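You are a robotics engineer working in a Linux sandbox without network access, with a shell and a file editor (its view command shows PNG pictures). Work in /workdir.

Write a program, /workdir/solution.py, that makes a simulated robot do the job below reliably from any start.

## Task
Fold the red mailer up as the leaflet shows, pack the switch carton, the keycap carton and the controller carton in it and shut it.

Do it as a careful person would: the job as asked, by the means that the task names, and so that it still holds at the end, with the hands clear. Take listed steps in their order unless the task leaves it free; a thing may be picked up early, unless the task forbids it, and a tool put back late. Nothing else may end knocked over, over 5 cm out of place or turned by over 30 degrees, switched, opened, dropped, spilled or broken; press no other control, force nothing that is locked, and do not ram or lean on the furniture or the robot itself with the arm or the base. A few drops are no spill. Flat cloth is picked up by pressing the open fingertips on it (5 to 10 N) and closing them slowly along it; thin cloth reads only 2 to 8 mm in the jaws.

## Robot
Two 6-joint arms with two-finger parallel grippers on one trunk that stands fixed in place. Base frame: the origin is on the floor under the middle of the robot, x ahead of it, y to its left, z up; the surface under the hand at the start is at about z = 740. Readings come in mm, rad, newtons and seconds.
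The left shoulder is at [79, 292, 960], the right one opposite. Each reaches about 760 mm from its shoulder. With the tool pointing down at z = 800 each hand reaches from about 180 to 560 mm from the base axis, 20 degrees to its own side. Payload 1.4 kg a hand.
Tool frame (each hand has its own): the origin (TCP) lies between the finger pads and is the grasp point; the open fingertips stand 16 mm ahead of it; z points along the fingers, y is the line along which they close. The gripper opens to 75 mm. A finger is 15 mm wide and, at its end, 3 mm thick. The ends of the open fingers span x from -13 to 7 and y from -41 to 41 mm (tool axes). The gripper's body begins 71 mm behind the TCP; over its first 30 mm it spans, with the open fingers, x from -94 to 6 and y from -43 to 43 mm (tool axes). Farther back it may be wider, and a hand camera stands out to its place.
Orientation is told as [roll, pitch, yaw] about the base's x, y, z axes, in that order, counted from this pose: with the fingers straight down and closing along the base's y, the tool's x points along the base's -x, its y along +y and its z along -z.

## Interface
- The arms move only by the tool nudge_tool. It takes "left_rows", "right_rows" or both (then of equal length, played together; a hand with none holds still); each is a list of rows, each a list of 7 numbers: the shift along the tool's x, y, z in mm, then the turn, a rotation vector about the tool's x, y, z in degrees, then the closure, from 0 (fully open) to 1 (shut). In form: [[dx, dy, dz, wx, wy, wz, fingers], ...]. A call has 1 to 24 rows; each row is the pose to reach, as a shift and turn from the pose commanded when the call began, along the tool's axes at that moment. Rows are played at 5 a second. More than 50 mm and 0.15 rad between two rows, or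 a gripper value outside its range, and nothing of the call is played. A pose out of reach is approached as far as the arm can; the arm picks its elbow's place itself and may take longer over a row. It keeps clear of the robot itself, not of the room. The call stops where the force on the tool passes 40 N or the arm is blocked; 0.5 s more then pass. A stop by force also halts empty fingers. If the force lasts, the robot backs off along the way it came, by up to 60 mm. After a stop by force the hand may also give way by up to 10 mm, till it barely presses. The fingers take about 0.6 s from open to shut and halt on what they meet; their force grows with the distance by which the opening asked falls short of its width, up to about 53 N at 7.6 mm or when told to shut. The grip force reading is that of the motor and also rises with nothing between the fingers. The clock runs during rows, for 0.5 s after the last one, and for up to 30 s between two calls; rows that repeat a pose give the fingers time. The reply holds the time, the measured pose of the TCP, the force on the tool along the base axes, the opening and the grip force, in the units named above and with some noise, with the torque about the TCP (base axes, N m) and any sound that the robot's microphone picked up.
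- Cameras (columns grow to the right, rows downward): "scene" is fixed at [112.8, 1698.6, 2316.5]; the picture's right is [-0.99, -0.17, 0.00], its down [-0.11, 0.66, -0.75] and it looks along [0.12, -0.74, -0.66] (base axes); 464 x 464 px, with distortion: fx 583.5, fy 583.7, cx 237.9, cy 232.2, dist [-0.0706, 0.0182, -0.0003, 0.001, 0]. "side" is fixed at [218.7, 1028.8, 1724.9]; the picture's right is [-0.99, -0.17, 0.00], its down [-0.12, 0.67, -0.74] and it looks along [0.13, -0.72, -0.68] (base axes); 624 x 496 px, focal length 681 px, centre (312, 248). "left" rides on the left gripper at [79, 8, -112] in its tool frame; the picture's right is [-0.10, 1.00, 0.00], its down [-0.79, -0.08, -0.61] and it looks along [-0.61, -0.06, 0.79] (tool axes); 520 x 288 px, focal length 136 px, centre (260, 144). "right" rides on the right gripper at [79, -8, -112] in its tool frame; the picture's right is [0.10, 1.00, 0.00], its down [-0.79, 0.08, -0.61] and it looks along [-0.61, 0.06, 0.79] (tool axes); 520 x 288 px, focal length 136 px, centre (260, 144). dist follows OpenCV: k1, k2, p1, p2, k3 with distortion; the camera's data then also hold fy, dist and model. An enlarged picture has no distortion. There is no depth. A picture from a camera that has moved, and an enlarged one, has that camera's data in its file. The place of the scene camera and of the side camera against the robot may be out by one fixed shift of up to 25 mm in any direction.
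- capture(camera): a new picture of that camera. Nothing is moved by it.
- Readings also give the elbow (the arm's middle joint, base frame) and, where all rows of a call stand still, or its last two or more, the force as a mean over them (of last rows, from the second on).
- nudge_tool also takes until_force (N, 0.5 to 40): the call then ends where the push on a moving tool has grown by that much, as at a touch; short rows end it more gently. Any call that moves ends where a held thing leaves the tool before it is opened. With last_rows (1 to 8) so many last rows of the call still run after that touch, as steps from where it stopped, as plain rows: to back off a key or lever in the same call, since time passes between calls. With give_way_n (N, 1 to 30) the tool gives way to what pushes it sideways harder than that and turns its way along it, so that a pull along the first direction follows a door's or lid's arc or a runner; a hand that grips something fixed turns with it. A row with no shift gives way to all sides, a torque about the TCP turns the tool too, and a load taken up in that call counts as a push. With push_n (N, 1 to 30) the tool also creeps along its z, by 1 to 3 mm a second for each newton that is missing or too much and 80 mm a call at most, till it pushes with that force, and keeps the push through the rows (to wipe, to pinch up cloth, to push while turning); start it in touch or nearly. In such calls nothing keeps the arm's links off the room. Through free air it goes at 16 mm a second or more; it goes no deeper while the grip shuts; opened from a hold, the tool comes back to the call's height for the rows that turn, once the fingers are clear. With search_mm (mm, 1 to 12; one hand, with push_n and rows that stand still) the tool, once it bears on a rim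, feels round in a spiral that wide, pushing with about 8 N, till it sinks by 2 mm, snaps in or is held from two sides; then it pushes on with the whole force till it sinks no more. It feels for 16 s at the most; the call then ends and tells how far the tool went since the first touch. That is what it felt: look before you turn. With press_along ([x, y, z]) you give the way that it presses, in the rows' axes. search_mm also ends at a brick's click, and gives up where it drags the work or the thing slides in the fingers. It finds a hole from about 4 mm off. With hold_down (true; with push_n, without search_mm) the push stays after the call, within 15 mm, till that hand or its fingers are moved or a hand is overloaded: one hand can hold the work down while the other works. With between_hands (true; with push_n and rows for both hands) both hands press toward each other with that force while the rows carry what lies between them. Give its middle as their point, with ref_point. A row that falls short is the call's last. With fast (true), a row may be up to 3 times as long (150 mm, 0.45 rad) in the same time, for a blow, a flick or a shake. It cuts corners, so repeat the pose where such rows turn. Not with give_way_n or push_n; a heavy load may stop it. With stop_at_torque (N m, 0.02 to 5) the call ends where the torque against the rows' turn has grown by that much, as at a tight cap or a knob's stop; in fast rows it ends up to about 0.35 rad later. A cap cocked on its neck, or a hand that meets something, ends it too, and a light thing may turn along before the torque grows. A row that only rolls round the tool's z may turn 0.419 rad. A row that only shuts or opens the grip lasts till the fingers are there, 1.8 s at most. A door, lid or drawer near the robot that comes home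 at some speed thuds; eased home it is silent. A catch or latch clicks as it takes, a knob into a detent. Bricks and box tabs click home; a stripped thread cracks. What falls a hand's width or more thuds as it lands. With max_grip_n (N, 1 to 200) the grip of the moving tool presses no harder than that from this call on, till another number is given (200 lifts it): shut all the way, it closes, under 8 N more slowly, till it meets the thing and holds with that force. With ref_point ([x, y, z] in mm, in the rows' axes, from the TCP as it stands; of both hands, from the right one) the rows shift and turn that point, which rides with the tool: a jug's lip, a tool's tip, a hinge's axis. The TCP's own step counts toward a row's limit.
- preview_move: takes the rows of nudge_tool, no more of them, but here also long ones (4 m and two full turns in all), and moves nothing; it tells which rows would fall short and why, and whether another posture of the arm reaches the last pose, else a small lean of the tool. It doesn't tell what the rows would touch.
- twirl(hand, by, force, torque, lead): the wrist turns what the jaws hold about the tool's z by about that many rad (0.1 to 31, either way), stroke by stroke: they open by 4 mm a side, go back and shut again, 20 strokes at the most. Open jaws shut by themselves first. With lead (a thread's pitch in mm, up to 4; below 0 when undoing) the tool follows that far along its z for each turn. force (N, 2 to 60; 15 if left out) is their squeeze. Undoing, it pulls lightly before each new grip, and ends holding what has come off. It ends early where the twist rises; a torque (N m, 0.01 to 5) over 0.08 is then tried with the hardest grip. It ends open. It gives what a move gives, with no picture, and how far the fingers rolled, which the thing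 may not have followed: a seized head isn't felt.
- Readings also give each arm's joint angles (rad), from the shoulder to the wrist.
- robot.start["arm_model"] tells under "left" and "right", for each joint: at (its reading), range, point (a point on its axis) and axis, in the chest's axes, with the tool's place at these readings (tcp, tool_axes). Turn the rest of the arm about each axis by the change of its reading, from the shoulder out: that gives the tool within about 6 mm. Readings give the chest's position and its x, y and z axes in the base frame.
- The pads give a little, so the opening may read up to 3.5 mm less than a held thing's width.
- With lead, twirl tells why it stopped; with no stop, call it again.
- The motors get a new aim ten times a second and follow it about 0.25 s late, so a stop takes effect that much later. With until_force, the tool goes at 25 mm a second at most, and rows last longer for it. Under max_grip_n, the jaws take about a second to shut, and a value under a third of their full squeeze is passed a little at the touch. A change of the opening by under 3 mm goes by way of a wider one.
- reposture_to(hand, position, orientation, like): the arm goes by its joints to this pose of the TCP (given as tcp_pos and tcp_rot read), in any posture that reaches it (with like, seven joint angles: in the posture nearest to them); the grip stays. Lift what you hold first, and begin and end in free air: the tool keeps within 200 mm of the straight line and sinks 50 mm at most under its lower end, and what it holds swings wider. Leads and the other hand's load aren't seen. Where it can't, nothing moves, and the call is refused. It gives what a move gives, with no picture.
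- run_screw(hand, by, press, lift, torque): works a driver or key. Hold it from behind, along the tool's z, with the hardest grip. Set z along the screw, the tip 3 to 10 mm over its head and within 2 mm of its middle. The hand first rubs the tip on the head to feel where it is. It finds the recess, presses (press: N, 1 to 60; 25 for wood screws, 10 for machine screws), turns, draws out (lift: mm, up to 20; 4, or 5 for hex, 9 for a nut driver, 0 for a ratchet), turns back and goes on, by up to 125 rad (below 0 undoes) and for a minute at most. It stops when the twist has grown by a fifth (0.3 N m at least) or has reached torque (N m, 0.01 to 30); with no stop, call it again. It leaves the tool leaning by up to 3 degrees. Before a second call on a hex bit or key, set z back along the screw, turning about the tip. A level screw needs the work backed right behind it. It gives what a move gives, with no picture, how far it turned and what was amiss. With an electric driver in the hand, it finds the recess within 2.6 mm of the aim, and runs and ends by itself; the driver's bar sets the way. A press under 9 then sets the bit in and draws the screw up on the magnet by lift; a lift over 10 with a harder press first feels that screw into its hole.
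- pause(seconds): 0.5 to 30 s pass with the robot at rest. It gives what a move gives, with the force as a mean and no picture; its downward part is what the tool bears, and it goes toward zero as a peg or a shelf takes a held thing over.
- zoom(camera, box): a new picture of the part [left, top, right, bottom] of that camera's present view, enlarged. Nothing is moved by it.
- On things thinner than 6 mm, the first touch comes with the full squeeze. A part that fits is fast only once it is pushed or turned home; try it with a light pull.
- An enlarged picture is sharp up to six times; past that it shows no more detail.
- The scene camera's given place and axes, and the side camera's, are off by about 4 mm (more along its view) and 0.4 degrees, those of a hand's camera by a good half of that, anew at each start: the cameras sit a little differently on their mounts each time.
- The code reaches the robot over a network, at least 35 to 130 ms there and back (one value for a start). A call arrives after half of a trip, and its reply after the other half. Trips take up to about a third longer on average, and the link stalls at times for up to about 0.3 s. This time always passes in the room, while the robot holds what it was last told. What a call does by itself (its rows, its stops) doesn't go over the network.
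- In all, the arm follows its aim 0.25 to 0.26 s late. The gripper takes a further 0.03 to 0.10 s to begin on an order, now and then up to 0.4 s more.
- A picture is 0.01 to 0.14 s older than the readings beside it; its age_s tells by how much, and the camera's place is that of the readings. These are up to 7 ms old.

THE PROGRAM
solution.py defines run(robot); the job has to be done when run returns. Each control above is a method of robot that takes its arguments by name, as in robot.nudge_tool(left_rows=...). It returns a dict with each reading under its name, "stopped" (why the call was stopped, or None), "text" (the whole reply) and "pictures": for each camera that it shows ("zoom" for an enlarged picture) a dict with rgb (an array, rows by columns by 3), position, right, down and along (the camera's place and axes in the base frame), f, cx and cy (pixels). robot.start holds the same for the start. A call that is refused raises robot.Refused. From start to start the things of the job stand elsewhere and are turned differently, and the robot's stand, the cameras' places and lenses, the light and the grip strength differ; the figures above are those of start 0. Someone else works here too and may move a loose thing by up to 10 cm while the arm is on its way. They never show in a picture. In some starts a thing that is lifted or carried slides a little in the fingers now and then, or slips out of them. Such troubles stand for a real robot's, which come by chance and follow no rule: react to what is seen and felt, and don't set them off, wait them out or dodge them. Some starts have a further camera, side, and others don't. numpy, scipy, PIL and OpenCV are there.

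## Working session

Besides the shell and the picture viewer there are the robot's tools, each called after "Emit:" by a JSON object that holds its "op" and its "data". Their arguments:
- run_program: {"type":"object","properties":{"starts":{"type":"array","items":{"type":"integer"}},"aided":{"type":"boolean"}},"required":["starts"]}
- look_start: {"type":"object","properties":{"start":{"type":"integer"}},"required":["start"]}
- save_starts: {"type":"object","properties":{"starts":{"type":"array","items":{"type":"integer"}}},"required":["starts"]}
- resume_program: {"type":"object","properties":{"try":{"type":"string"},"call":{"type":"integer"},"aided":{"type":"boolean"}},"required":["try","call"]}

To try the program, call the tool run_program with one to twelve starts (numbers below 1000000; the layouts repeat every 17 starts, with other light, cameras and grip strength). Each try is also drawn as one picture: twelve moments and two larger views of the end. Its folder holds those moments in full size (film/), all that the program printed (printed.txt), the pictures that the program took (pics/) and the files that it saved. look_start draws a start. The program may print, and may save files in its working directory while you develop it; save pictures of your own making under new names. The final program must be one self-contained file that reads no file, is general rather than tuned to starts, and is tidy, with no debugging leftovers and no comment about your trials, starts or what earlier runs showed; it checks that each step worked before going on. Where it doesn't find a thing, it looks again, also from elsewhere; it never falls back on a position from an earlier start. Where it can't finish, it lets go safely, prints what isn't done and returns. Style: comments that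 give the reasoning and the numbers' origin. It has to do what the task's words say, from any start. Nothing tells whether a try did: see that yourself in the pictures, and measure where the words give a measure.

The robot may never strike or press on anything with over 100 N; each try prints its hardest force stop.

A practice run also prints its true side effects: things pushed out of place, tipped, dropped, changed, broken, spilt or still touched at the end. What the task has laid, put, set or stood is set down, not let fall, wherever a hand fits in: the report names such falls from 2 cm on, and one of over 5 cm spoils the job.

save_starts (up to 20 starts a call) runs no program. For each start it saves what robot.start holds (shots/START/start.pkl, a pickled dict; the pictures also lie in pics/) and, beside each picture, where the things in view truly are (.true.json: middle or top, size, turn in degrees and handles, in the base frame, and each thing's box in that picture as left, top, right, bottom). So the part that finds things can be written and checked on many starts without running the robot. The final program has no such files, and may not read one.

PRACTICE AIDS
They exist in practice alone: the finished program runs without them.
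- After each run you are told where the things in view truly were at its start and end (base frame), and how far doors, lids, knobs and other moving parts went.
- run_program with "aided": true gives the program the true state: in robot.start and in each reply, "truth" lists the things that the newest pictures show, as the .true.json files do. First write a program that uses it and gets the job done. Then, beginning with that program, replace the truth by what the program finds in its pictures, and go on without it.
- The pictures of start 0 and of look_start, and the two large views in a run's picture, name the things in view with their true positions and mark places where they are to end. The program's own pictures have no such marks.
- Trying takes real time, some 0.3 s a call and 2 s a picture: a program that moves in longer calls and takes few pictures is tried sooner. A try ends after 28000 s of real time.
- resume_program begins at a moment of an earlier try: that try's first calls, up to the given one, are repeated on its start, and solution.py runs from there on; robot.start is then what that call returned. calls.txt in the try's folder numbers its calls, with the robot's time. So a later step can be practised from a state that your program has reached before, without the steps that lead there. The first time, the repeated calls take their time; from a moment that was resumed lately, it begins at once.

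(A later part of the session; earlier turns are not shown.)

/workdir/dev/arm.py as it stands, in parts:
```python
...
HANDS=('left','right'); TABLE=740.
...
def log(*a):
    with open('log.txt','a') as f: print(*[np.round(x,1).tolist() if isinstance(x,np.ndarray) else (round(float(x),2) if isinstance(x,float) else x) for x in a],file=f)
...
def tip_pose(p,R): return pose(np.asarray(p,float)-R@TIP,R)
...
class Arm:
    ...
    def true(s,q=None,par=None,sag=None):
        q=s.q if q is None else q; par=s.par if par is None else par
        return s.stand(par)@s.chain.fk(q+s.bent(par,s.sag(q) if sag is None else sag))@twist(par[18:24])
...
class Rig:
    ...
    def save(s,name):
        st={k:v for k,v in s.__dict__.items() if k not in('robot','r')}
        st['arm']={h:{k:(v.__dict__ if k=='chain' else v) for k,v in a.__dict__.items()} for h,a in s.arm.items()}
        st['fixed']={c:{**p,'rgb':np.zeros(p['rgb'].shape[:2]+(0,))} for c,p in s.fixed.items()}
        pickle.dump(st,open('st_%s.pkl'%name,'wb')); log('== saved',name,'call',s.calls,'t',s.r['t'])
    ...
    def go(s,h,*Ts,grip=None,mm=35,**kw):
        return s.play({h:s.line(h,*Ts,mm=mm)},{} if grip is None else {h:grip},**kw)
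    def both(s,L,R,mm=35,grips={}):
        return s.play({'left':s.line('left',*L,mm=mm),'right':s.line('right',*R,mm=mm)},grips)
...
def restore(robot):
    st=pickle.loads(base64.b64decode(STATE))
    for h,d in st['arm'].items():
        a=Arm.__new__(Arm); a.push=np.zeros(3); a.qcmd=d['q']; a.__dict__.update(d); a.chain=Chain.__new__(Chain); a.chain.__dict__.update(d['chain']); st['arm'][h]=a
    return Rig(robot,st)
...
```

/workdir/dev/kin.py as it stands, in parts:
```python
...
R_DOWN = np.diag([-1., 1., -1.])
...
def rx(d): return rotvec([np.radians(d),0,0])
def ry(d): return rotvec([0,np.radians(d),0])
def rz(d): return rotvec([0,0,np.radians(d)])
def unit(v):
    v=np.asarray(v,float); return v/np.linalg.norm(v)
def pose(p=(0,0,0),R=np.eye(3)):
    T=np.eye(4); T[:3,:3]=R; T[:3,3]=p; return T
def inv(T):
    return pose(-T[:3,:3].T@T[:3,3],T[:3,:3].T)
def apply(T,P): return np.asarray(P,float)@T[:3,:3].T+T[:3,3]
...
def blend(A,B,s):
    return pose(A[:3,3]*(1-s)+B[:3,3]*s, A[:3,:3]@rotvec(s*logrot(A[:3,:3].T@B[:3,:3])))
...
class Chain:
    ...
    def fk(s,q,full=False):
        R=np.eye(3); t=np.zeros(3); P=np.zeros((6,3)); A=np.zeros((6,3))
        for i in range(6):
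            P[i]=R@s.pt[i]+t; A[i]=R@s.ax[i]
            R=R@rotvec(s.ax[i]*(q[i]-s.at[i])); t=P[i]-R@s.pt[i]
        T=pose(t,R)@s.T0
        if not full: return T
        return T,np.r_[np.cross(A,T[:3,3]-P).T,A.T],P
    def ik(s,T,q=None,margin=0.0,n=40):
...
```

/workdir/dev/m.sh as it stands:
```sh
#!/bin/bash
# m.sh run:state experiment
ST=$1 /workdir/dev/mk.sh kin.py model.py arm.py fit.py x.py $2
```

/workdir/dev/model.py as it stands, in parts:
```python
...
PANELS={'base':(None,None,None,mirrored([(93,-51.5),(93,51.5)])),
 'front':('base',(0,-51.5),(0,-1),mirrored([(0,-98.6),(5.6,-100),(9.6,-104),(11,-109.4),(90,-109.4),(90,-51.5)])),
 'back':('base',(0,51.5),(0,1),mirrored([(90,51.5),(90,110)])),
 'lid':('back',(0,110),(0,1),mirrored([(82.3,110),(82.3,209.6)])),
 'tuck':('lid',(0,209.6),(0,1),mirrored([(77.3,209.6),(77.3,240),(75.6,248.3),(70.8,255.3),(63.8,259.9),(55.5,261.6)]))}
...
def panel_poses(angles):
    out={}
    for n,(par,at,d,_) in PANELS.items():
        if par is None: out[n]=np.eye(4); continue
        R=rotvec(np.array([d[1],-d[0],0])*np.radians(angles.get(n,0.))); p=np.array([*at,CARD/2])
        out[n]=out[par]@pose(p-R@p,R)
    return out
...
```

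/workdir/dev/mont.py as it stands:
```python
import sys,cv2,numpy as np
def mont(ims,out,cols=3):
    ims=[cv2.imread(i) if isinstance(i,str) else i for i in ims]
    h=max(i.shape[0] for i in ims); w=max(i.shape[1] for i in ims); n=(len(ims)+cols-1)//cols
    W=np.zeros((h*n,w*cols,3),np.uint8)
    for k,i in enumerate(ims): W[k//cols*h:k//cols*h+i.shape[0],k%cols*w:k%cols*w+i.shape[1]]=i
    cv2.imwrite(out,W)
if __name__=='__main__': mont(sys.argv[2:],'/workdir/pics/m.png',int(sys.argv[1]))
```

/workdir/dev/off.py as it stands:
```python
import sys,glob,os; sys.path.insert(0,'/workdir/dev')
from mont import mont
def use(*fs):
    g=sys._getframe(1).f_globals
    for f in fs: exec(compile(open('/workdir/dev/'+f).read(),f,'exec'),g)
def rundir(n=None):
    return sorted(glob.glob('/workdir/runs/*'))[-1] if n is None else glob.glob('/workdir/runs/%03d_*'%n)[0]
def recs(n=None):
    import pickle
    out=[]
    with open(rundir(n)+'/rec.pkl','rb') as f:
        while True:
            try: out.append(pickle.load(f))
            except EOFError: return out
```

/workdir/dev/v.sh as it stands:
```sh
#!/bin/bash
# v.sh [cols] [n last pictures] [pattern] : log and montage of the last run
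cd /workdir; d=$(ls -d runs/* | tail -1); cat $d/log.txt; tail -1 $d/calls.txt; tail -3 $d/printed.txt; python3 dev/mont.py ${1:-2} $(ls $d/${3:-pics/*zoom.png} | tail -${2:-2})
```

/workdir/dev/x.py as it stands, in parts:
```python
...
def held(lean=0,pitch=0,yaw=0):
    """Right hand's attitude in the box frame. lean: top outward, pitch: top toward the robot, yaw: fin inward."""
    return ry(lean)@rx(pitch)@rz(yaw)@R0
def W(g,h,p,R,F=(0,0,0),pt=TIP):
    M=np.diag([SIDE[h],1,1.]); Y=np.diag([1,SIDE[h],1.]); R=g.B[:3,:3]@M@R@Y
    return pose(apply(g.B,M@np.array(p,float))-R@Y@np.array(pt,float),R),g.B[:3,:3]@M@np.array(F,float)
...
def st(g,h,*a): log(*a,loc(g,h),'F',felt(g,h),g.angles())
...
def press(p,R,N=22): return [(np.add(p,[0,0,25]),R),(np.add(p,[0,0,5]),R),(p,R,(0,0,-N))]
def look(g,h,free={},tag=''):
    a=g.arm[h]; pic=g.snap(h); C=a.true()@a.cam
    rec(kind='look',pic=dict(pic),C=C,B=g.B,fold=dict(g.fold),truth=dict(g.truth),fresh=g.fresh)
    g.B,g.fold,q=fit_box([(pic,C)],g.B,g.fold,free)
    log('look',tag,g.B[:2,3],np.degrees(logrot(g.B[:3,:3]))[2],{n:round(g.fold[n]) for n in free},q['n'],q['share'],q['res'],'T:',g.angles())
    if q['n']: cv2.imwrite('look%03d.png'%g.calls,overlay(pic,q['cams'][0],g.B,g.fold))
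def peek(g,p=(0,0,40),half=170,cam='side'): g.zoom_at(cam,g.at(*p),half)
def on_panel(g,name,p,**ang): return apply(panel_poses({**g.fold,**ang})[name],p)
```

View /workdir/pics/m.png

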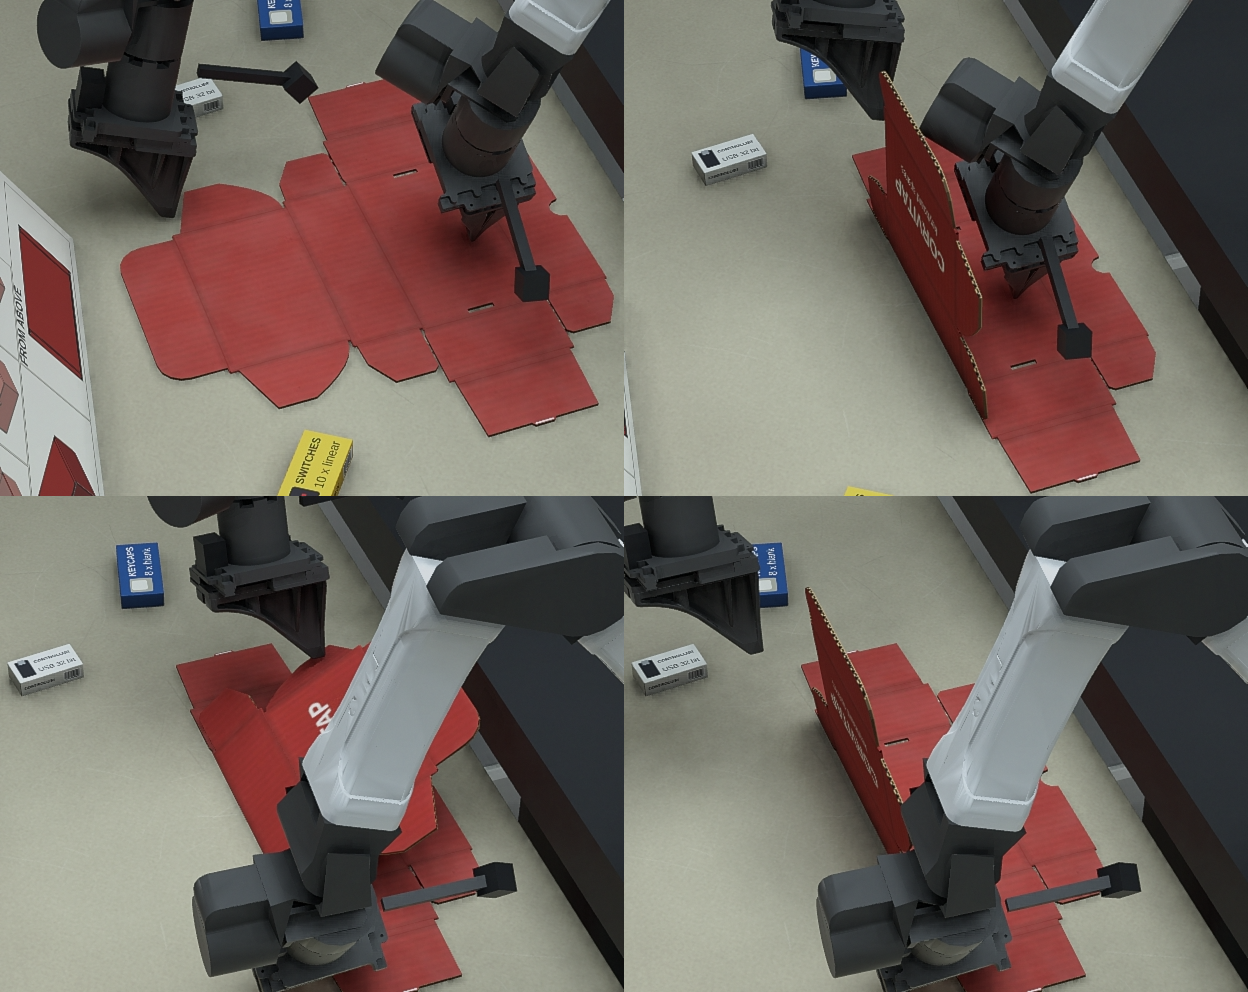

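```bash
cd /workdir/dev; cat > clr.py <<'E'
def hand_points(open_=0.):
    """(name, points in the tool frame, radius)"""
    s=np.array([0,6,12,17,24,32,40,48,54,60,64,68,70]); back=np.interp(s,[0,17,32,48,60,68],[-4,-18,-30,-46,-67,-92]); th=np.interp(s,[0,13,29,49,70],[2.2,4.8,8.3,17.5,26])
    F=[];T=[]
    for si,b,t in zip(s,back,th):
        for x in np.linspace(b,6,6):
            for y in(open_/2,open_/2+t):
                for sg in(-1,1): (T if si<15 else F).append([x,sg*y,16-si])
    rails=[[x,y,z] for x in np.linspace(-94,6,7) for y in np.linspace(-43,43,7) for z in(-71,-94)]
    return [('tip',np.array(T),0),('fin',np.array(F),0),('rail',np.array(rails),0),('motor',np.array([[-44,0,z] for z in(-100,-120,-140,-160)]),30),
      ('cam',np.array([[x,0,-122] for x in(20,45,70)]),7),('cam',np.array([[88,0,-122]]),19)]
def arm_points(a,T,open_=0.):
    q,e=a.chain.ik(T,a.chain.at); F,J,P=a.chain.fk(q,True); ax=J[3:,4]
    out=[(n,apply(T,p),r) for n,p,r in hand_points(open_)]
    out+=[('m5',np.array([P[4]+ax*k for k in(40,20,0,-22)]),32),('wrist',np.array([P[3],(P[3]+P[4])/2]),38),('fore',np.linspace(P[3],P[2],8),32)]
    return out,q,e
def card_dist(X,angles,skip=()):
    best=(1e9,None)
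    for n,P in panel_poses(angles).items():
        if n in skip: continue
        Y=apply(inv(P),X); pl=np.array(PANELS[n][3],'f4')
        d=np.array([np.hypot(max(0,-cv2.pointPolygonTest(pl,(float(y[0]),float(y[1])),True)),y[2]-1.5)-1.5 for y in Y])
        if d.min()<best[0]: best=(d.min(),n)
    return best
def clear(g,ws,angles,tag='',limit=15,open_=0.):
    """ws: hand -> waypoint"""
    A={}; msg=[]
    for h,w in ws.items():
        T=W(g,h,*w)[0]; A[h],q,e=arm_points(g.arm[h],T,open_ if np.isscalar(open_) else open_.get(h,0))
        m=np.degrees(np.minimum(q-g.arm[h].chain.rng[:,0],g.arm[h].chain.rng[:,1]-q))
        if e>1 or m.min()<8: msg.append('%s IK e=%.0f j%d m=%.0f'%(h[0],e,m.argmin()+1,m.min()))
        for n,X,r in A[h]:
            d,k=card_dist(apply(inv(g.B),X),angles)
            if d-r<limit and n!='tip': msg.append('%s.%s-%s %.0f'%(h[0],n,k,d-r))
            if n!='tip' and X[:,2].min()-r-TABLE<5: msg.append('%s.%s-table %.0f'%(h[0],n,X[:,2].min()-r-TABLE))
            D=np.maximum(np.abs(X[:,[0,2]]-[0,823])-[160,27],0); ds=np.linalg.norm(D,axis=1).min()-r
            if ds<limit: msg.append('%s.%s-shelf %.0f'%(h[0],n,ds))
    if len(A)==2:
        d=min((np.linalg.norm(X[:,None]-Y,axis=2).min()-r-s,n+'/'+m) for n,X,r in A['left'] for m,Y,s in A['right'])
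        if d[0]<limit+25: msg.append('hands %s %.0f'%(d[1],d[0]))
    print(tag,'|',', '.join(msg))
class G0: pass
def dry(x=420,y=0):
    s=pickle.load(open('/workdir/shots/3/start.pkl','rb')); g=G0(); g.arm={h:Arm(h,s) for h in HANDS}; g.B=pose([x,y,TABLE],rz(-90)); g.fold={}; return g
E
cat > b2.py <<'E'
from off import *
use('kin.py','model.py','arm.py','fit.py','x.py','clr.py')
for x in(400,440):
  g=dry(x); print(x)
  for hold in[((50,12,3),held(45,0,90)),((50,5,3),held(45,15,90)),((55,15,3),held(40,25,0))]:
    for th,l,p in((0,-8,0),(7,30,0),(30,30,30),(90,30,30),(140,30,30),(140,30,30)):
        A=dict(back=81,front=th)
        clear(g,{'left':hold,'right':(apply(panel_poses(A)['front'],(30,-109.4 if th<80 else -100,0)),held(l,p,90))},A,th)
    print()
E
python3 b2.py
```

```text
400
0 | l.fin-base 8, l.rail-wingL 6, l.m5-tuck 7, r.fin-front 11, hands rail/m5 25
7 | l.fin-base 8, l.rail-wingL 6, l.m5-tuck 7, r.fin-front 9
30 | l.fin-base 8, l.rail-wingL 6, l.m5-tuck 7, r.fin-front 11
90 | l.fin-base 8, l.rail-wingL 6, l.m5-tuck 7, r.fin-front 5
140 | l.fin-fearL -0, l.rail-wingL 6, l.m5-tuck 7, r.fin-front 12, hands rail/fin 30
140 | l.fin-fearL -0, l.rail-wingL 6, l.m5-tuck 7, r.fin-front 12, hands rail/fin 30

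0 | l.fin-base 7, l.cam-innerL 14, r.fin-front 11, hands motor/m5 -4
7 | l.fin-base 7, l.cam-innerL 14, r.fin-front 9, hands rail/rail 28
30 | l.fin-base 7, l.cam-innerL 14, r.fin-front 11
90 | l.fin-base 7, l.rail-fearL 5, l.cam-innerL 14, r.fin-front 5, hands rail/fin 38
140 | l.fin-front -1, l.cam-innerL 14, r.fin-front 12, hands rail/fin 14
140 | l.fin-front -1, l.cam-innerL 14, r.fin-front 12, hands rail/fin 14

0 | l.fin-wingL 1, l.rail-wingL 2, r.fin-front 11, hands cam/rail 17
7 | l.fin-wingL 1, l.rail-wingL 2, r.fin-front 9
30 | l.fin-wingL 1, l.rail-wingL 2, r.fin-front 11
90 | l.fin-wingL 1, l.rail-wingL 2, r.fin-front 5
140 | l.fin-fearL -1, l.rail-wingL 2, r.fin-front 12
140 | l.fin-fearL -1, l.rail-wingL 2, r.fin-front 12

440
0 | l.fin-base 8, l.rail-wingL 6, l.m5-tuck 9, r.fin-front 11, hands rail/m5 20
7 | l.fin-base 8, l.rail-wingL 6, l.m5-tuck 9, r.fin-front 9
30 | l.fin-base 8, l.rail-wingL 6, l.m5-tuck 9, r.fin-front 11
90 | l.fin-base 8, l.rail-wingL 6, l.m5-tuck 9, r.fin-front 5
140 | l.fin-fearL -0, l.rail-wingL 6, l.m5-tuck 9, r.fin-front 12, hands rail/fin 30
140 | l.fin-fearL -0, l.rail-wingL 6, l.m5-tuck 9, r.fin-front 12, hands rail/fin 30

0 | l.fin-base 7, l.cam-innerL 14, r.fin-front 11, hands motor/m5 -4
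7 | l.fin-base 7, l.cam-innerL 14, r.fin-front 9, hands rail/rail 28
30 | l.fin-base 7, l.cam-innerL 14, r.fin-front 11
90 | l.fin-base 7, l.rail-fearL 5, l.cam-innerL 14, r.fin-front 5, hands rail/fin 38
140 | l.fin-front -1, l.cam-innerL 14, r.fin-front 12, hands rail/fin 14
140 | l.fin-front -1, l.cam-innerL 14, r.fin-front 12, hands rail/fin 14

0 | l.fin-wingL 1, l.rail-wingL 2, r.fin-front 11, hands cam/rail 17
7 | l.fin-wingL 1, l.rail-wingL 2, r.fin-front 9
30 | l.fin-wingL 1, l.rail-wingL 2, r.fin-front 11
90 | l.fin-wingL 1, l.rail-wingL 2, r.fin-front 5
140 | l.fin-fearL -1, l.rail-wingL 2, r.fin-front 12
140 | l.fin-fearL -1, l.rail-wingL 2, r.fin-front 12
```

```bash
cd /workdir/dev; cat > b2.py <<'E'
from off import *
use('kin.py','model.py','arm.py','fit.py','x.py','clr.py')
for x in(420,440):
  g=dry(x); print(x)
  for hold,u0,l in[(((45,18,3),held(35,8,90)),20,25),(((50,18,3),held(35,8,90)),-20,30)]:
    for th,p in((0,28),(30,0),(10,30),(60,32),(90,35),(140,35)):
        A=dict(back=81,front=th)
        clear(g,{'left':hold,'right':(apply(panel_poses(A)['front'],(u0,-109.4 if th<80 else -100,0)),held(l,p,0))},A,th,limit=8)
    print()
E
python3 b2.py
```

```text
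420
0 | l.m5-tuck -4, r.cam-shelf -10
30 | l.m5-tuck -4, hands fin/rail 30
10 | l.m5-tuck -4, r.cam-shelf -12
60 | l.m5-tuck -4
90 | l.m5-tuck -4, r.fin-front 5
140 | l.fin-front 1, l.m5-tuck -4, hands rail/rail 33

0 | l.m5-tuck -3, r.cam-shelf -10
30 | l.m5-tuck -3, hands rail/rail 6
10 | l.m5-tuck -3, r.cam-shelf -12
60 | l.m5-tuck -3, hands rail/fin 32
90 | l.m5-tuck -3, r.fin-front 6, hands rail/fin 19
140 | l.fin-front 1, l.m5-tuck -3, hands fin/fin 8

440
0 | l.m5-tuck -5
30 | l.m5-tuck -5, hands fin/rail 30
10 | l.m5-tuck -5, r.cam-shelf 8
60 | l.m5-tuck -5
90 | l.m5-tuck -5, r.fin-front 5
140 | l.fin-front 1, l.m5-tuck -5, hands rail/rail 33

0 | l.m5-tuck -3
30 | l.m5-tuck -3, hands rail/rail 6
10 | l.m5-tuck -3, r.cam-shelf 8
60 | l.m5-tuck -3, hands rail/fin 32
90 | l.m5-tuck -3, r.fin-front 6, hands rail/fin 19
140 | l.fin-front 1, l.m5-tuck -3, hands fin/fin 8
```

```bash
cd /workdir/dev; cat > e14.py <<'E'
def front_edge(g,u,th,R,N,T,c,r=109.4,z=3):
    p=on_panel(g,'front',(u,-r,z),front=th); t=np.radians(th)
    return (p,R,(0,N*np.cos(t)+T*np.sin(t),-N*np.sin(t)+T*np.cos(t)),c)
def run(robot):
    g=restore(robot); g.fold={'back':81,'wingR':11}; O=np.zeros(3)
    Rl=held(10,0,20)
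    both(g,'right',[((200,110,140),held(20,0,0)),((200,-20,140),held(20,0,0)),((170,-60,120),Rl)],[((142,15,30),held(35,-5)),((170,-60,120),Rl)])
    for h in HANDS: look(g,h,{'back':10,'lid':5,'wingR':10},h)
    R=held(10,0,0); P=(175,0,3)
    both(g,'right',press(P,R,3),press(P,R,3))
    B0=g.B; B1=pose([445,0,TABLE],rz(-90)); paths={h:[] for h in HANDS}; prev={h:W(g,h,P,R)[0][:3,3] for h in HANDS}
    for s in np.linspace(0,1,11)[1:]:
        g.B=blend(B0,B1,s)
        for h in HANDS:
            T=W(g,h,P,R)[0]; paths[h].append((T,1.7*unit(T[:3,3]-prev[h])+[0,0,-3])); prev[h]=T[:3,3]
    g.both(paths['left'],paths['right']); st(g,'right','dragged')
    up=[(P,R),((175,0,30),R),((150,-100,100),Rl)]; both(g,'right',up,up)
    for h in HANDS+HANDS: look(g,h,{'back':10,'lid':5,'wingR':10},h)
    g.save('B')
    c=(-5.5,0,13); R=held(25,25,0); u=22
    both(g,'right',[((u,-120,40),R,O,c),((u,-118,9),R,O,c),((u,-116,3),R,(0,0,-1),c)],[((80,10,90),held(35,10,90))]+press((45,15,3),held(35,10,90),19))
    peek(g,(0,-40,40),170); look(g,'right',{},'near')
    go(g,'right',((u,-109.4,3),R,(0,2,-1),c),((u,-109.4,3),R,(0,6,-1),c),*[front_edge(g,u,th,held(25,min(25,30-th),0),7.5,min(4.5,th*.35),c) for th in(0,2,4,6,8,10,12,15,18,21,24,27,30)]); st(g,'right','pass1')
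    peek(g,(0,-70,30),100)
    go(g,'right',((u,-118,35),held(25,0,0),O,c),((u,-122,20),R,O,c),((u,-120,3),R,O)); st(g,'right','off'); g.save('f1')
    peek(g,(0,-70,30),100)
E
./m.sh 27:back3 e14.py
```

```text
(no output)
```

Emit:
{"op": "resume_program", "data": {"try": "027_start3", "call": 48, "aided": true}}

```text
start 3: the program ran to its end; ended at 115 s after 11 calls; force stops 0; side effects: none; picture: runs/028_start3/film.png
truly, at the start (base frame, mm): red mailer middle [313.0, 25.0, 741.0], turned -89.0 degrees; switch carton middle [493.0, 246.0, 749.0], turned -125.0 degrees; red mailer inside top [317.0, 25.0, 743.0], turned -89.0 degrees; keycap carton middle [352.0, -318.0, 748.0], turned -103.0 degrees; controller carton middle [471.0, -212.0, 748.0], turned -173.0 degrees; red mailer right inner wall middle [317.0, -161.0, 741.0], turned to -0.0 degrees (shut 90.0, open 0.0); red mailer right wall top middle [316.0, -130.0, 741.0], turned to -0.0 degrees (shut 90.0, open 0.0); red mailer right outer wall middle [316.0, -97.0, 741.0], turned to -0.0 degrees (shut 90.0, open 0.0); red mailer right back ear middle [394.0, -85.0, 741.0], turned to 0.0 degrees (shut 90.0, open 0.0); red mailer right front ear middle [236.0, -89.0, 741.0], turned to -0.0 degrees (shut 90.0, open 0.0); red mailer left front ear middle [231.0, 135.0, 741.0], turned to -0.0 degrees (shut 90.0, open 0.0); red mailer front wall middle [232.0, 23.0, 741.0], turned to 0.0 degrees (shut 90.0, open 0.0); red mailer right lid wing middle [475.0, -74.0, 741.0], turned to 0.0 degrees (shut 90.0, open 0.0); red mailer left outer wall middle [309.0, 147.0, 741.0], turned to -0.0 degrees (shut 90.0, open 0.0); red mailer left wall top middle [309.0, 180.0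, 741.0], turned to -0.0 degrees (shut 90.0, open 0.0); red mailer left inner wall middle [308.0, 211.0, 741.0], turned to -0.0 degrees (shut 90.0, open 0.0)
truly, at the end (base frame, mm): red mailer middle [414.0, 6.0, 742.0], turned -90.0 degrees; switch carton middle [494.0, 246.0, 749.0], turned -125.0 degrees; red mailer inside top [418.0, 6.0, 743.0], turned -90.0 degrees; keycap carton middle [352.0, -318.0, 748.0], turned -103.0 degrees; controller carton middle [490.0, -217.0, 748.0], turned -179.0 degrees; red mailer front wall middle [334.0, 7.0, 742.0], turned to 0.1 degrees (shut 90.0, open 0.0); red mailer right front ear middle [335.0, -106.0, 742.0], turned to 0.0 degrees (shut 90.0, open 0.0); red mailer left outer wall middle [415.0, 129.0, 742.0], turned to 0.0 degrees (shut 90.0, open 0.0); red mailer left lid wing middle [496.0, 109.0, 846.0], turned to -0.0 degrees (shut 90.0, open 0.0); red mailer left front ear middle [336.0, 119.0, 742.0], turned to 0.0 degrees (shut 90.0, open 0.0); red mailer left wall top middle [415.0, 161.0, 742.0], turned to -0.1 degrees (shut 90.0, open 0.0); red mailer left back ear middle [474.0, 119.0, 768.0], turned to -0.9 degrees (shut 90.0, open 0.0); red mailer left inner wall middle [415.0, 193.0, 741.0], turned to 0.1 degrees (shut 90.0, open 0.0); red mailer right outer wall middle [414.0, -116.0, 742.0], turned to 0.0 degrees (shut 90.0, open 0.0); red mailer lid middle [495.0, 6.0, 845.0], turned to -0.0 degrees (shut 90.0, open 0.0); red mailer back wall middle [474.0, 6.0, 770.0], turned to 74.1 degrees (shut 90.0, open 0.0)
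truly, parts that move: red mailer right inner wall turns from 90 (shut) to 0 (open) degrees: -0 at the start, -0 to 0.2 on the way, 0.1 at the end; red mailer right wall top turns from 90 (shut) to 0 (open) degrees: -0 at the start, -0.1 to -0 on the way, -0.1 at the end; red mailer right outer wall turns from 90 (shut) to 0 (open) degrees: -0 at the start, -0 to -0 on the way, 0 at the end; red mailer right back ear turns from 90 (shut) to 0 (open) degrees: 0 at the start, -6.8 to 0 on the way, -0.9 at the end; red mailer right front ear turns from 90 (shut) to 0 (open) degrees: -0 at the start, -0 to -0 on the way, 0 at the end; red mailer left front ear turns from 90 (shut) to 0 (open) degrees: -0 at the start, -0 to -0 on the way, 0 at the end; red mailer front wall turns from 90 (shut) to 0 (open) degrees: 0 at the start, 0 to 0.1 on the way, 0.1 at the end; red mailer right lid wing turns from 90 (shut) to 0 (open) degrees: 0 at the start, 0 to 23.4 on the way, 8.4 at the end
```

```bash
cd /workdir; dev/v.sh 2 4 'look*.png'
```

```text
look left [312.0, 26.6] -89.47 {'back': 81, 'lid': 2, 'wingR': 9} 273 0.81 0.06 T: bearL=0 topL=1 wingR=8 | 310 28 741 y-89 t0
look right [312.2, 28.5] -89.35 {'back': 80, 'lid': 3, 'wingR': 9} 266 0.78 0.07 T: bearL=0 topL=1 wingR=8 | 310 28 741 y-89 t0
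dragged [174.6, 1.8, 3.6] F [0.5, 1.4, -3.0] bearL=0 bearR=0 wingR=8 | 413 6 742 y-90 t0
look left [417.4, 4.9] -90.38 {'back': 73, 'lid': 2, 'wingR': 9} 280 0.81 0.06 T: bearL=0 wingR=8 | 414 6 742 y-90 t0
look right [417.1, 6.5] -90.27 {'back': 73, 'lid': 2, 'wingR': 9} 258 0.75 0.06 T: bearL=0 wingR=8 | 414 6 742 y-90 t0
look left [417.4, 4.9] -90.37 {'back': 73, 'lid': 2, 'wingR': 10} 279 0.81 0.06 T: bearL=0 wingR=8 | 414 6 742 y-90 t0
look right [417.1, 6.4] -90.27 {'back': 73, 'lid': 2, 'wingR': 10} 259 0.76 0.06 T: bearL=0 wingR=8 | 414 6 742 y-90 t0
== saved B call 58 t 111.6
  !! None ["right hand out of reach, approached as far as the arm can: row 6 (row 6: the arm would meet the robot's body; short by 25.0 mm and 0.105 rad)"]
EXC Stop('short') [406, 397, 367, 217, 202]
59 114.7 s nudge_tool
```

View /workdir/pics/m.png

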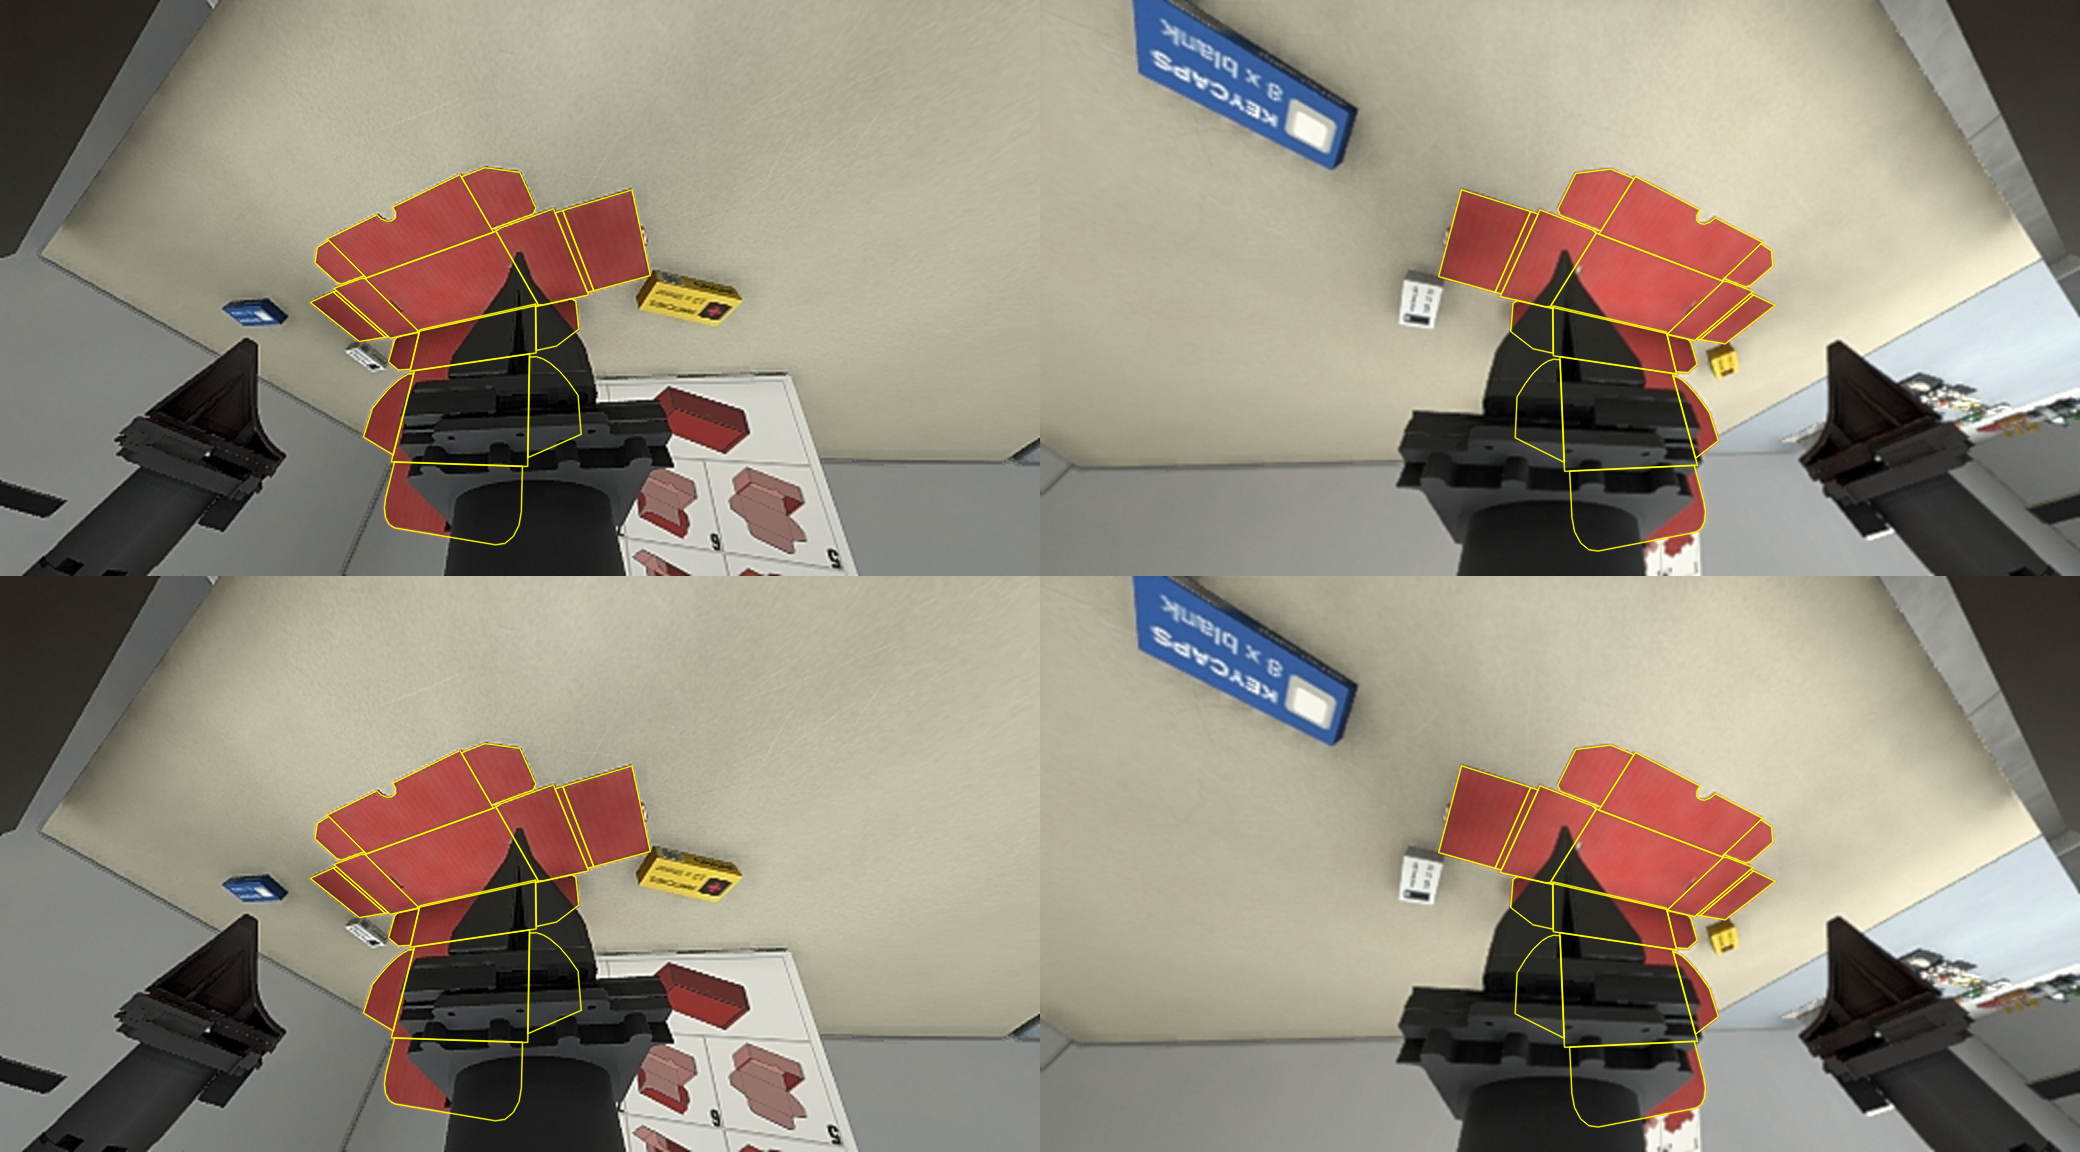

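```bash
cd /workdir/dev; cat > b3.py <<'E'
from off import *
for e in recs():
    if e['kind']=='move': print(e['r']['t'],[(t['name'][11:],t['now']) for t in e['r'].get('truth',[]) if 'now' in t and ('back w' in t['name'] or t['name'].endswith('lid'))])
    else: print('look',e['truth']['back wall']['now'],'back wall' in e['fresh'])
E
python3 b3.py; cat ../runs/028_start3/calls.txt | tail -14; ls ../runs/028_start3/film
```

```text
104.4 []
look 81.7 False
look 81.7 False
106.9 []
109.7 []
111.6 []
look 81.7 False
look 81.7 False
look 81.7 False
look 81.7 False
114.7 [('lid', -0.0), ('back wall', 74.1)]
46 99.1 s pause
47 101.1 s nudge_tool
48 101.3 s zoom
49 104.4 s nudge_tool
50 104.6 s capture
51 104.8 s capture
52 106.9 s nudge_tool
53 109.7 s nudge_tool
54 111.6 s nudge_tool
55 111.8 s capture
56 112.0 s capture
57 112.2 s capture
58 112.5 s capture
59 114.7 s nudge_tool
00_44s.png
01_53s.png
02_61s.png
03_61s.png
04_68s.png
05_73s.png
06_78s.png
07_99s.png
08_105s.png
09_105s.png
10_112s.png
11_115s.png
```

View /workdir/runs/028_start3/film.png

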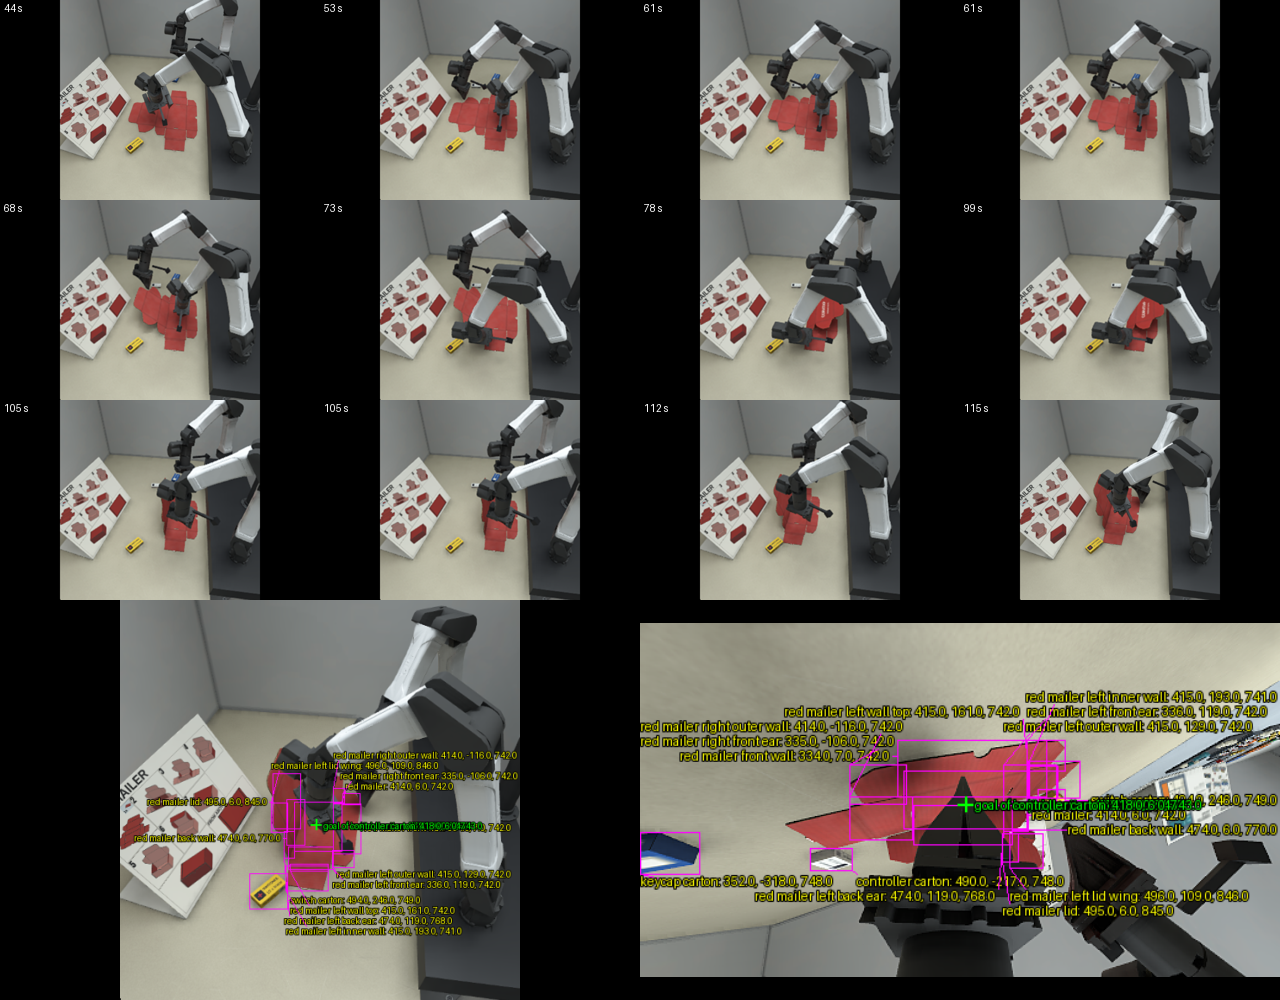

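```bash
cd /workdir/dev; cat > b4.py <<'E'
from off import *
import json
use('kin.py','model.py','arm.py','fit.py','x.py','clr.py')
g=dry()
TR={}
for s in range(17):
    t={}
    for f in glob.glob('/workdir/shots/%d/pics/*.true.json'%s):
        for e in json.load(open(f))['things']: t[e['name']]=e
    TR[s]=t; row=[]
    for n in('switch','keycap','controller'):
        e=t.get(n+' carton')
        if not e: row.append(n+' ?'); continue
        x,y,_=e['centre']; h='left' if y>0 else 'right'; a=g.arm[h]; best=None
        for side in(0,5,-5,10,-10,15,-15,20,-20,25,-25,30,-30):
          for p in(0,10,-10,20,-20,30,-30,40,-40,50,-50):
            for f in(0,180):
                R=rz(e['yaw']+f)@rx(side)@ry(-p)@R_DOWN; q,err=a.chain.ik(tip_pose([x,y,745],R),margin=.06)
                if err<1 and not best: best=(side,p,f)
            if best: break
          if best: break
        row.append('%s (%d,%d,%d) d=%d %s'%(n[:3],x,y,e['yaw'],np.hypot(x-60,abs(y)-300),best))
    print(s,' | '.join(row))
pickle.dump(TR,open('truth.pkl','wb'))
E
python3 b4.py; cat a12.py
```

```text
0 swi (330,392,172) d=285 (0, 0, 180) | key (537,-183,-163) d=491 (0, 10, 180) | con (434,-224,-14) d=381 (0, 0, 0)
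1 swi (542,194,102) d=493 (0, 0, 0) | key (513,-329,-41) d=453 (0, 0, 0) | con (401,-313,-67) d=341 (0, 0, 0)
2 swi (582,276,173) d=522 (0, 10, 180) | key (680,-217,-28) d=625 (0, 40, 0) | con (452,-271,31) d=393 (0, 0, 0)
3 swi (493,246,-125) d=436 (0, 0, 0) | key (352,-318,-103) d=292 (0, 0, 0) | con (471,-212,-173) d=420 (0, 0, 180)
4 swi (428,232,-150) d=374 (0, 0, 180) | key (439,-286,158) d=379 (0, 0, 180) | con (204,-381,86) d=165 (0, 0, 0)
5 swi (464,201,40) d=415 (0, 0, 0) | key (483,-429,98) d=442 (0, 0, 0) | con (359,-440,160) d=330 (0, 0, 180)
6 swi (481,258,28) d=423 (0, 0, 0) | key (305,-359,104) d=252 (0, 0, 0) | con (474,-413,-112) d=429 (0, 0, 0)
7 swi (564,121,-76) d=534 (0, 10, 0) | key (475,-419,-166) d=431 (0, 0, 180) | con (343,-302,-64) d=283 (0, 0, 0)
8 swi (546,211,-101) d=494 (0, 0, 0) | key (482,-353,-162) d=425 (0, 0, 180) | con (521,-196,172) d=472 (0, 0, 180)
9 swi (326,309,-44) d=266 (0, 0, 0) | key (530,-195,-87) d=481 (0, 0, 0) | con (358,-159,40) d=329 (0, 0, 0)
10 swi (447,299,53) d=387 (0, 0, 0) | key (494,-269,56) d=435 (0, 0, 0) | con (220,-316,38) d=160 (0, 0, 0)
11 swi (415,351,-142) d=358 (0, 0, 180) | key (401,-231,-123) d=347 (0, 0, 180) | con (402,-333,-132) d=343 (0, 0, 180)
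12 swi (469,347,-4) d=411 (0, 0, 0) | key (483,-300,-73) d=423 (0, 0, 0) | con (387,-328,-169) d=328 (0, 0, 180)
13 swi (605,250,71) d=547 (0, -10, 180) | key (465,-274,127) d=405 (0, 0, 180) | con (263,-231,-102) d=214 (0, 0, 0)
14 swi (536,284,168) d=476 (0, 0, 180) | key (541,-280,-1) d=481 (0, 0, 0) | con (357,-327,-106) d=298 (0, 0, 0)
15 swi (637,331,-59) d=577 (0, -20, 180) | key (496,-133,67) d=466 (0, 0, 0) | con (586,-184,20) d=538 (0, 20, 0)
16 swi (611,299,-78) d=551 (0, 40, 0) | key (521,-307,53) d=461 (0, 0, 0) | con (425,-283,36) d=365 (0, 0, 0)
from off import *
use('kin.py','model.py')
ims=[]
for s in range(17):
    st=pickle.load(open(f'/workdir/shots/{s}/start.pkl','rb'))
    xs=np.arange(900,50,-3.);ys=np.arange(600,-600,-3.)
    Y,X=np.meshgrid(ys,xs); P=np.stack([X,Y,X*0+740],-1)
    pic=st['pictures'].get('side',st['pictures']['scene'])
    im=sample(pic['rgb'],project(pic,apply(inv(cam_pose(pic)),P)))[...,::-1].copy()
    for x in range(100,900,100):
        cv2.line(im,(0,int((900-x)/3)),(400,int((900-x)/3)),(255,255,0) if x in(300,600) else (90,90,90),1); cv2.putText(im,str(x),(0,int((900-x)/3)),0,.35,(255,255,255))
    cv2.line(im,(200,0),(200,300),(90,90,90)); cv2.putText(im,str(s),(360,20),0,.7,(0,255,255),2)
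    ims.append(im)
mont(ims,'/workdir/pics/m.png',5)
```

```bash
cd /workdir/dev; cat >> x.py <<'E'
def lifted(T,z): return pose(T[:3,3]+[0,0,z],T[:3,:3])
def drag(g,B1,P=(175,0,3),R=None,N=3):
    R=held(15,0,0) if R is None else R
    both(g,'right',press(P,R,N),press(P,R,N))
    B0=g.B; paths={h:[] for h in HANDS}; prev={h:W(g,h,P,R)[0][:3,3] for h in HANDS}
    for s in np.linspace(0,1,11)[1:]:
        g.B=blend(B0,B1,s)
        for h in HANDS:
            T=W(g,h,P,R)[0]; paths[h].append((T,.55*N*unit(T[:3,3]-prev[h])+[0,0,-N])); prev[h]=T[:3,3]
    for h in HANDS: paths[h].append(paths[h][-1])
    g.both(paths['left'],paths['right'])
    up=[(P,R),(np.add(P,[0,0,30]),R),((180,-110,100),held(10,0,20))]; both(g,'right',up,up)
def front_edge(g,u,th,R,N,T,c,r=109.4,z=3):
    p=on_panel(g,'front',(u,-r,z),front=th); t=np.radians(th)
    return (p,R,(0,N*np.cos(t)+T*np.sin(t),-N*np.sin(t)+T*np.cos(t)),c)
O=np.zeros(3)
E
cat > e15.py <<'E'
def run(robot):
    g=restore(robot)
    for h,(x,y,yaw),to in(('left',(494,246,55),(430,370)),('right',(490,-217,1),(480,-370)),('right',(352,-318,-103+180),(370,-370))):
        T=tip_pose([x+2,y,744],rz(yaw)@R_DOWN); U=tip_pose([*to,744.5],R_DOWN)
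        g.go(h,lifted(T,60),lifted(T,30),T,T,grip=0); g.go(h,T,T,grip=1,max_grip_n=20); log(g.r[h+'_gripper_width'],g.r[h+'_grip_force'])
        g.go(h,lifted(T,25),lifted(U,25),lifted(U,5),U,U); g.go(h,U,grip=0.2,max_grip_n=200); g.go(h,lifted(U,60))
    for h in HANDS: g.arm[h].grip=1
    up=[((220,-110,100),held(10,0,20))]; both(g,'right',up,up)
    look(g,'right',{'back':10,'lid':5,'wingR':10})
    drag(g,pose([448,0,TABLE],rz(-90)))
    for h in HANDS: look(g,h,{'back':10,'lid':5,'wingR':10},h)
    g.save('B')
    c=(-5.5,0,13); R=held(25,25,0); u=22
    both(g,'right',[((u,-120,40),R,O,c),((u,-118,9),R,O,c),((u,-116,3),R,(0,0,-1),c)],[((120,-10,90),held(35,10,90))]+press((45,15,3),held(35,10,90),19))
    peek(g,(0,-40,40),170); look(g,'right',{},'near')
    go(g,'right',((u,-109.4,3),R,(0,2,-1),c),((u,-109.4,3),R,(0,6,-1),c),*[front_edge(g,u,th,held(25,min(25,30-th),0),7.5,min(4.5,th*.35),c) for th in(0,2,4,6,8,10,12,15,18,21,24,27,30)]); st(g,'right','pass1')
    peek(g,(0,-70,30),100)
    go(g,'right',((u,-118,35),held(25,0,0),O,c),((u,-122,20),R,O,c),((u,-120,3),R,O)); st(g,'right','off'); g.save('f1')
    peek(g,(0,-70,30),100)
E
./m.sh 28:B e15.py
```

```text
(no output)
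```

Emit:
{"op": "resume_program", "data": {"try": "028_start3", "call": 58, "aided": true}}

```text
start 3: the program ran to its end; ended at 162 s after 23 calls; force stops 1, the hardest at 40 N; side effects: none; picture: runs/029_start3/film.png
truly, at the start (base frame, mm): red mailer middle [313.0, 25.0, 741.0], turned -89.0 degrees; switch carton middle [493.0, 246.0, 749.0], turned -125.0 degrees; red mailer inside top [317.0, 25.0, 743.0], turned -89.0 degrees; keycap carton middle [352.0, -318.0, 748.0], turned -103.0 degrees; controller carton middle [471.0, -212.0, 748.0], turned -173.0 degrees; red mailer right inner wall middle [317.0, -161.0, 741.0], turned to -0.0 degrees (shut 90.0, open 0.0); red mailer right wall top middle [316.0, -130.0, 741.0], turned to -0.0 degrees (shut 90.0, open 0.0); red mailer right outer wall middle [316.0, -97.0, 741.0], turned to -0.0 degrees (shut 90.0, open 0.0); red mailer right back ear middle [394.0, -85.0, 741.0], turned to 0.0 degrees (shut 90.0, open 0.0); red mailer right front ear middle [236.0, -89.0, 741.0], turned to -0.0 degrees (shut 90.0, open 0.0); red mailer left front ear middle [231.0, 135.0, 741.0], turned to -0.0 degrees (shut 90.0, open 0.0); red mailer front wall middle [232.0, 23.0, 741.0], turned to 0.0 degrees (shut 90.0, open 0.0); red mailer right lid wing middle [475.0, -74.0, 741.0], turned to 0.0 degrees (shut 90.0, open 0.0); red mailer left outer wall middle [309.0, 147.0, 741.0], turned to -0.0 degrees (shut 90.0, open 0.0); red mailer left wall top middle [309.0, 180.0, 741.0], turned to -0.0 degrees (shut 90.0, open 0.0); red mailer left inner wall middle [308.0, 211.0, 741.0], turned to -0.0 degrees (shut 90.0, open 0.0)
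truly, at the end (base frame, mm): red mailer middle [446.0, 2.0, 741.0], turned -90.0 degrees; switch carton middle [427.0, 371.0, 749.0], turned 180.0 degrees; red mailer inside top [450.0, 2.0, 743.0], turned -90.0 degrees; keycap carton middle [367.0, -370.0, 748.0], turned -180.0 degrees; controller carton middle [480.0, -372.0, 748.0], turned -180.0 degrees; red mailer front wall middle [366.0, 1.0, 742.0], turned to 0.1 degrees (shut 90.0, open 0.0); red mailer right front ear middle [368.0, -111.0, 742.0], turned to 0.0 degrees (shut 90.0, open 0.0); red mailer left front ear middle [367.0, 114.0, 742.0], turned to 0.0 degrees (shut 90.0, open 0.0); red mailer left wall top middle [445.0, 157.0, 742.0], turned to -0.1 degrees (shut 90.0, open 0.0); red mailer left outer wall middle [446.0, 124.0, 742.0], turned to 0.0 degrees (shut 90.0, open 0.0); red mailer left inner wall middle [445.0, 188.0, 742.0], turned to 0.1 degrees (shut 90.0, open 0.0); red mailer left back ear middle [505.0, 114.0, 768.0], turned to -0.9 degrees (shut 90.0, open 0.0); red mailer left lid wing middle [527.0, 105.0, 846.0], turned to -0.0 degrees (shut 90.0, open 0.0); red mailer right outer wall middle [447.0, -121.0, 742.0], turned to 0.0 degrees (shut 90.0, open 0.0); red mailer right wall top middle [447.0, -153.0, 742.0], turned to -0.1 degrees (shut 90.0, open 0.0); red mailer back wall middle [506.0, 2.0, 770.0], turned to 74.0 degrees (shut 90.0, open 0.0)
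truly, parts that move: red mailer right inner wall turns from 90 (shut) to 0 (open) degrees: -0 at the start, -0 to 0.3 on the way, 0.1 at the end; red mailer right wall top turns from 90 (shut) to 0 (open) degrees: -0 at the start, -0.2 to -0 on the way, -0.1 at the end; red mailer right outer wall turns from 90 (shut) to 0 (open) degrees: -0 at the start, -0 to -0 on the way, 0 at the end; red mailer right back ear turns from 90 (shut) to 0 (open) degrees: 0 at the start, -1 to 0 on the way, -0.9 at the end; red mailer right front ear turns from 90 (shut) to 0 (open) degrees: -0 at the start, -0 to -0 on the way, 0 at the end; red mailer left front ear turns from 90 (shut) to 0 (open) degrees: -0 at the start, -0 to -0 on the way, 0 at the end; red mailer front wall turns from 90 (shut) to 0 (open) degrees: 0 at the start, 0 to 0.1 on the way, 0.1 at the end; red mailer right lid wing turns from 90 (shut) to 0 (open) degrees: 0 at the start, 0 to 8.5 on the way, 8.4 at the end
```

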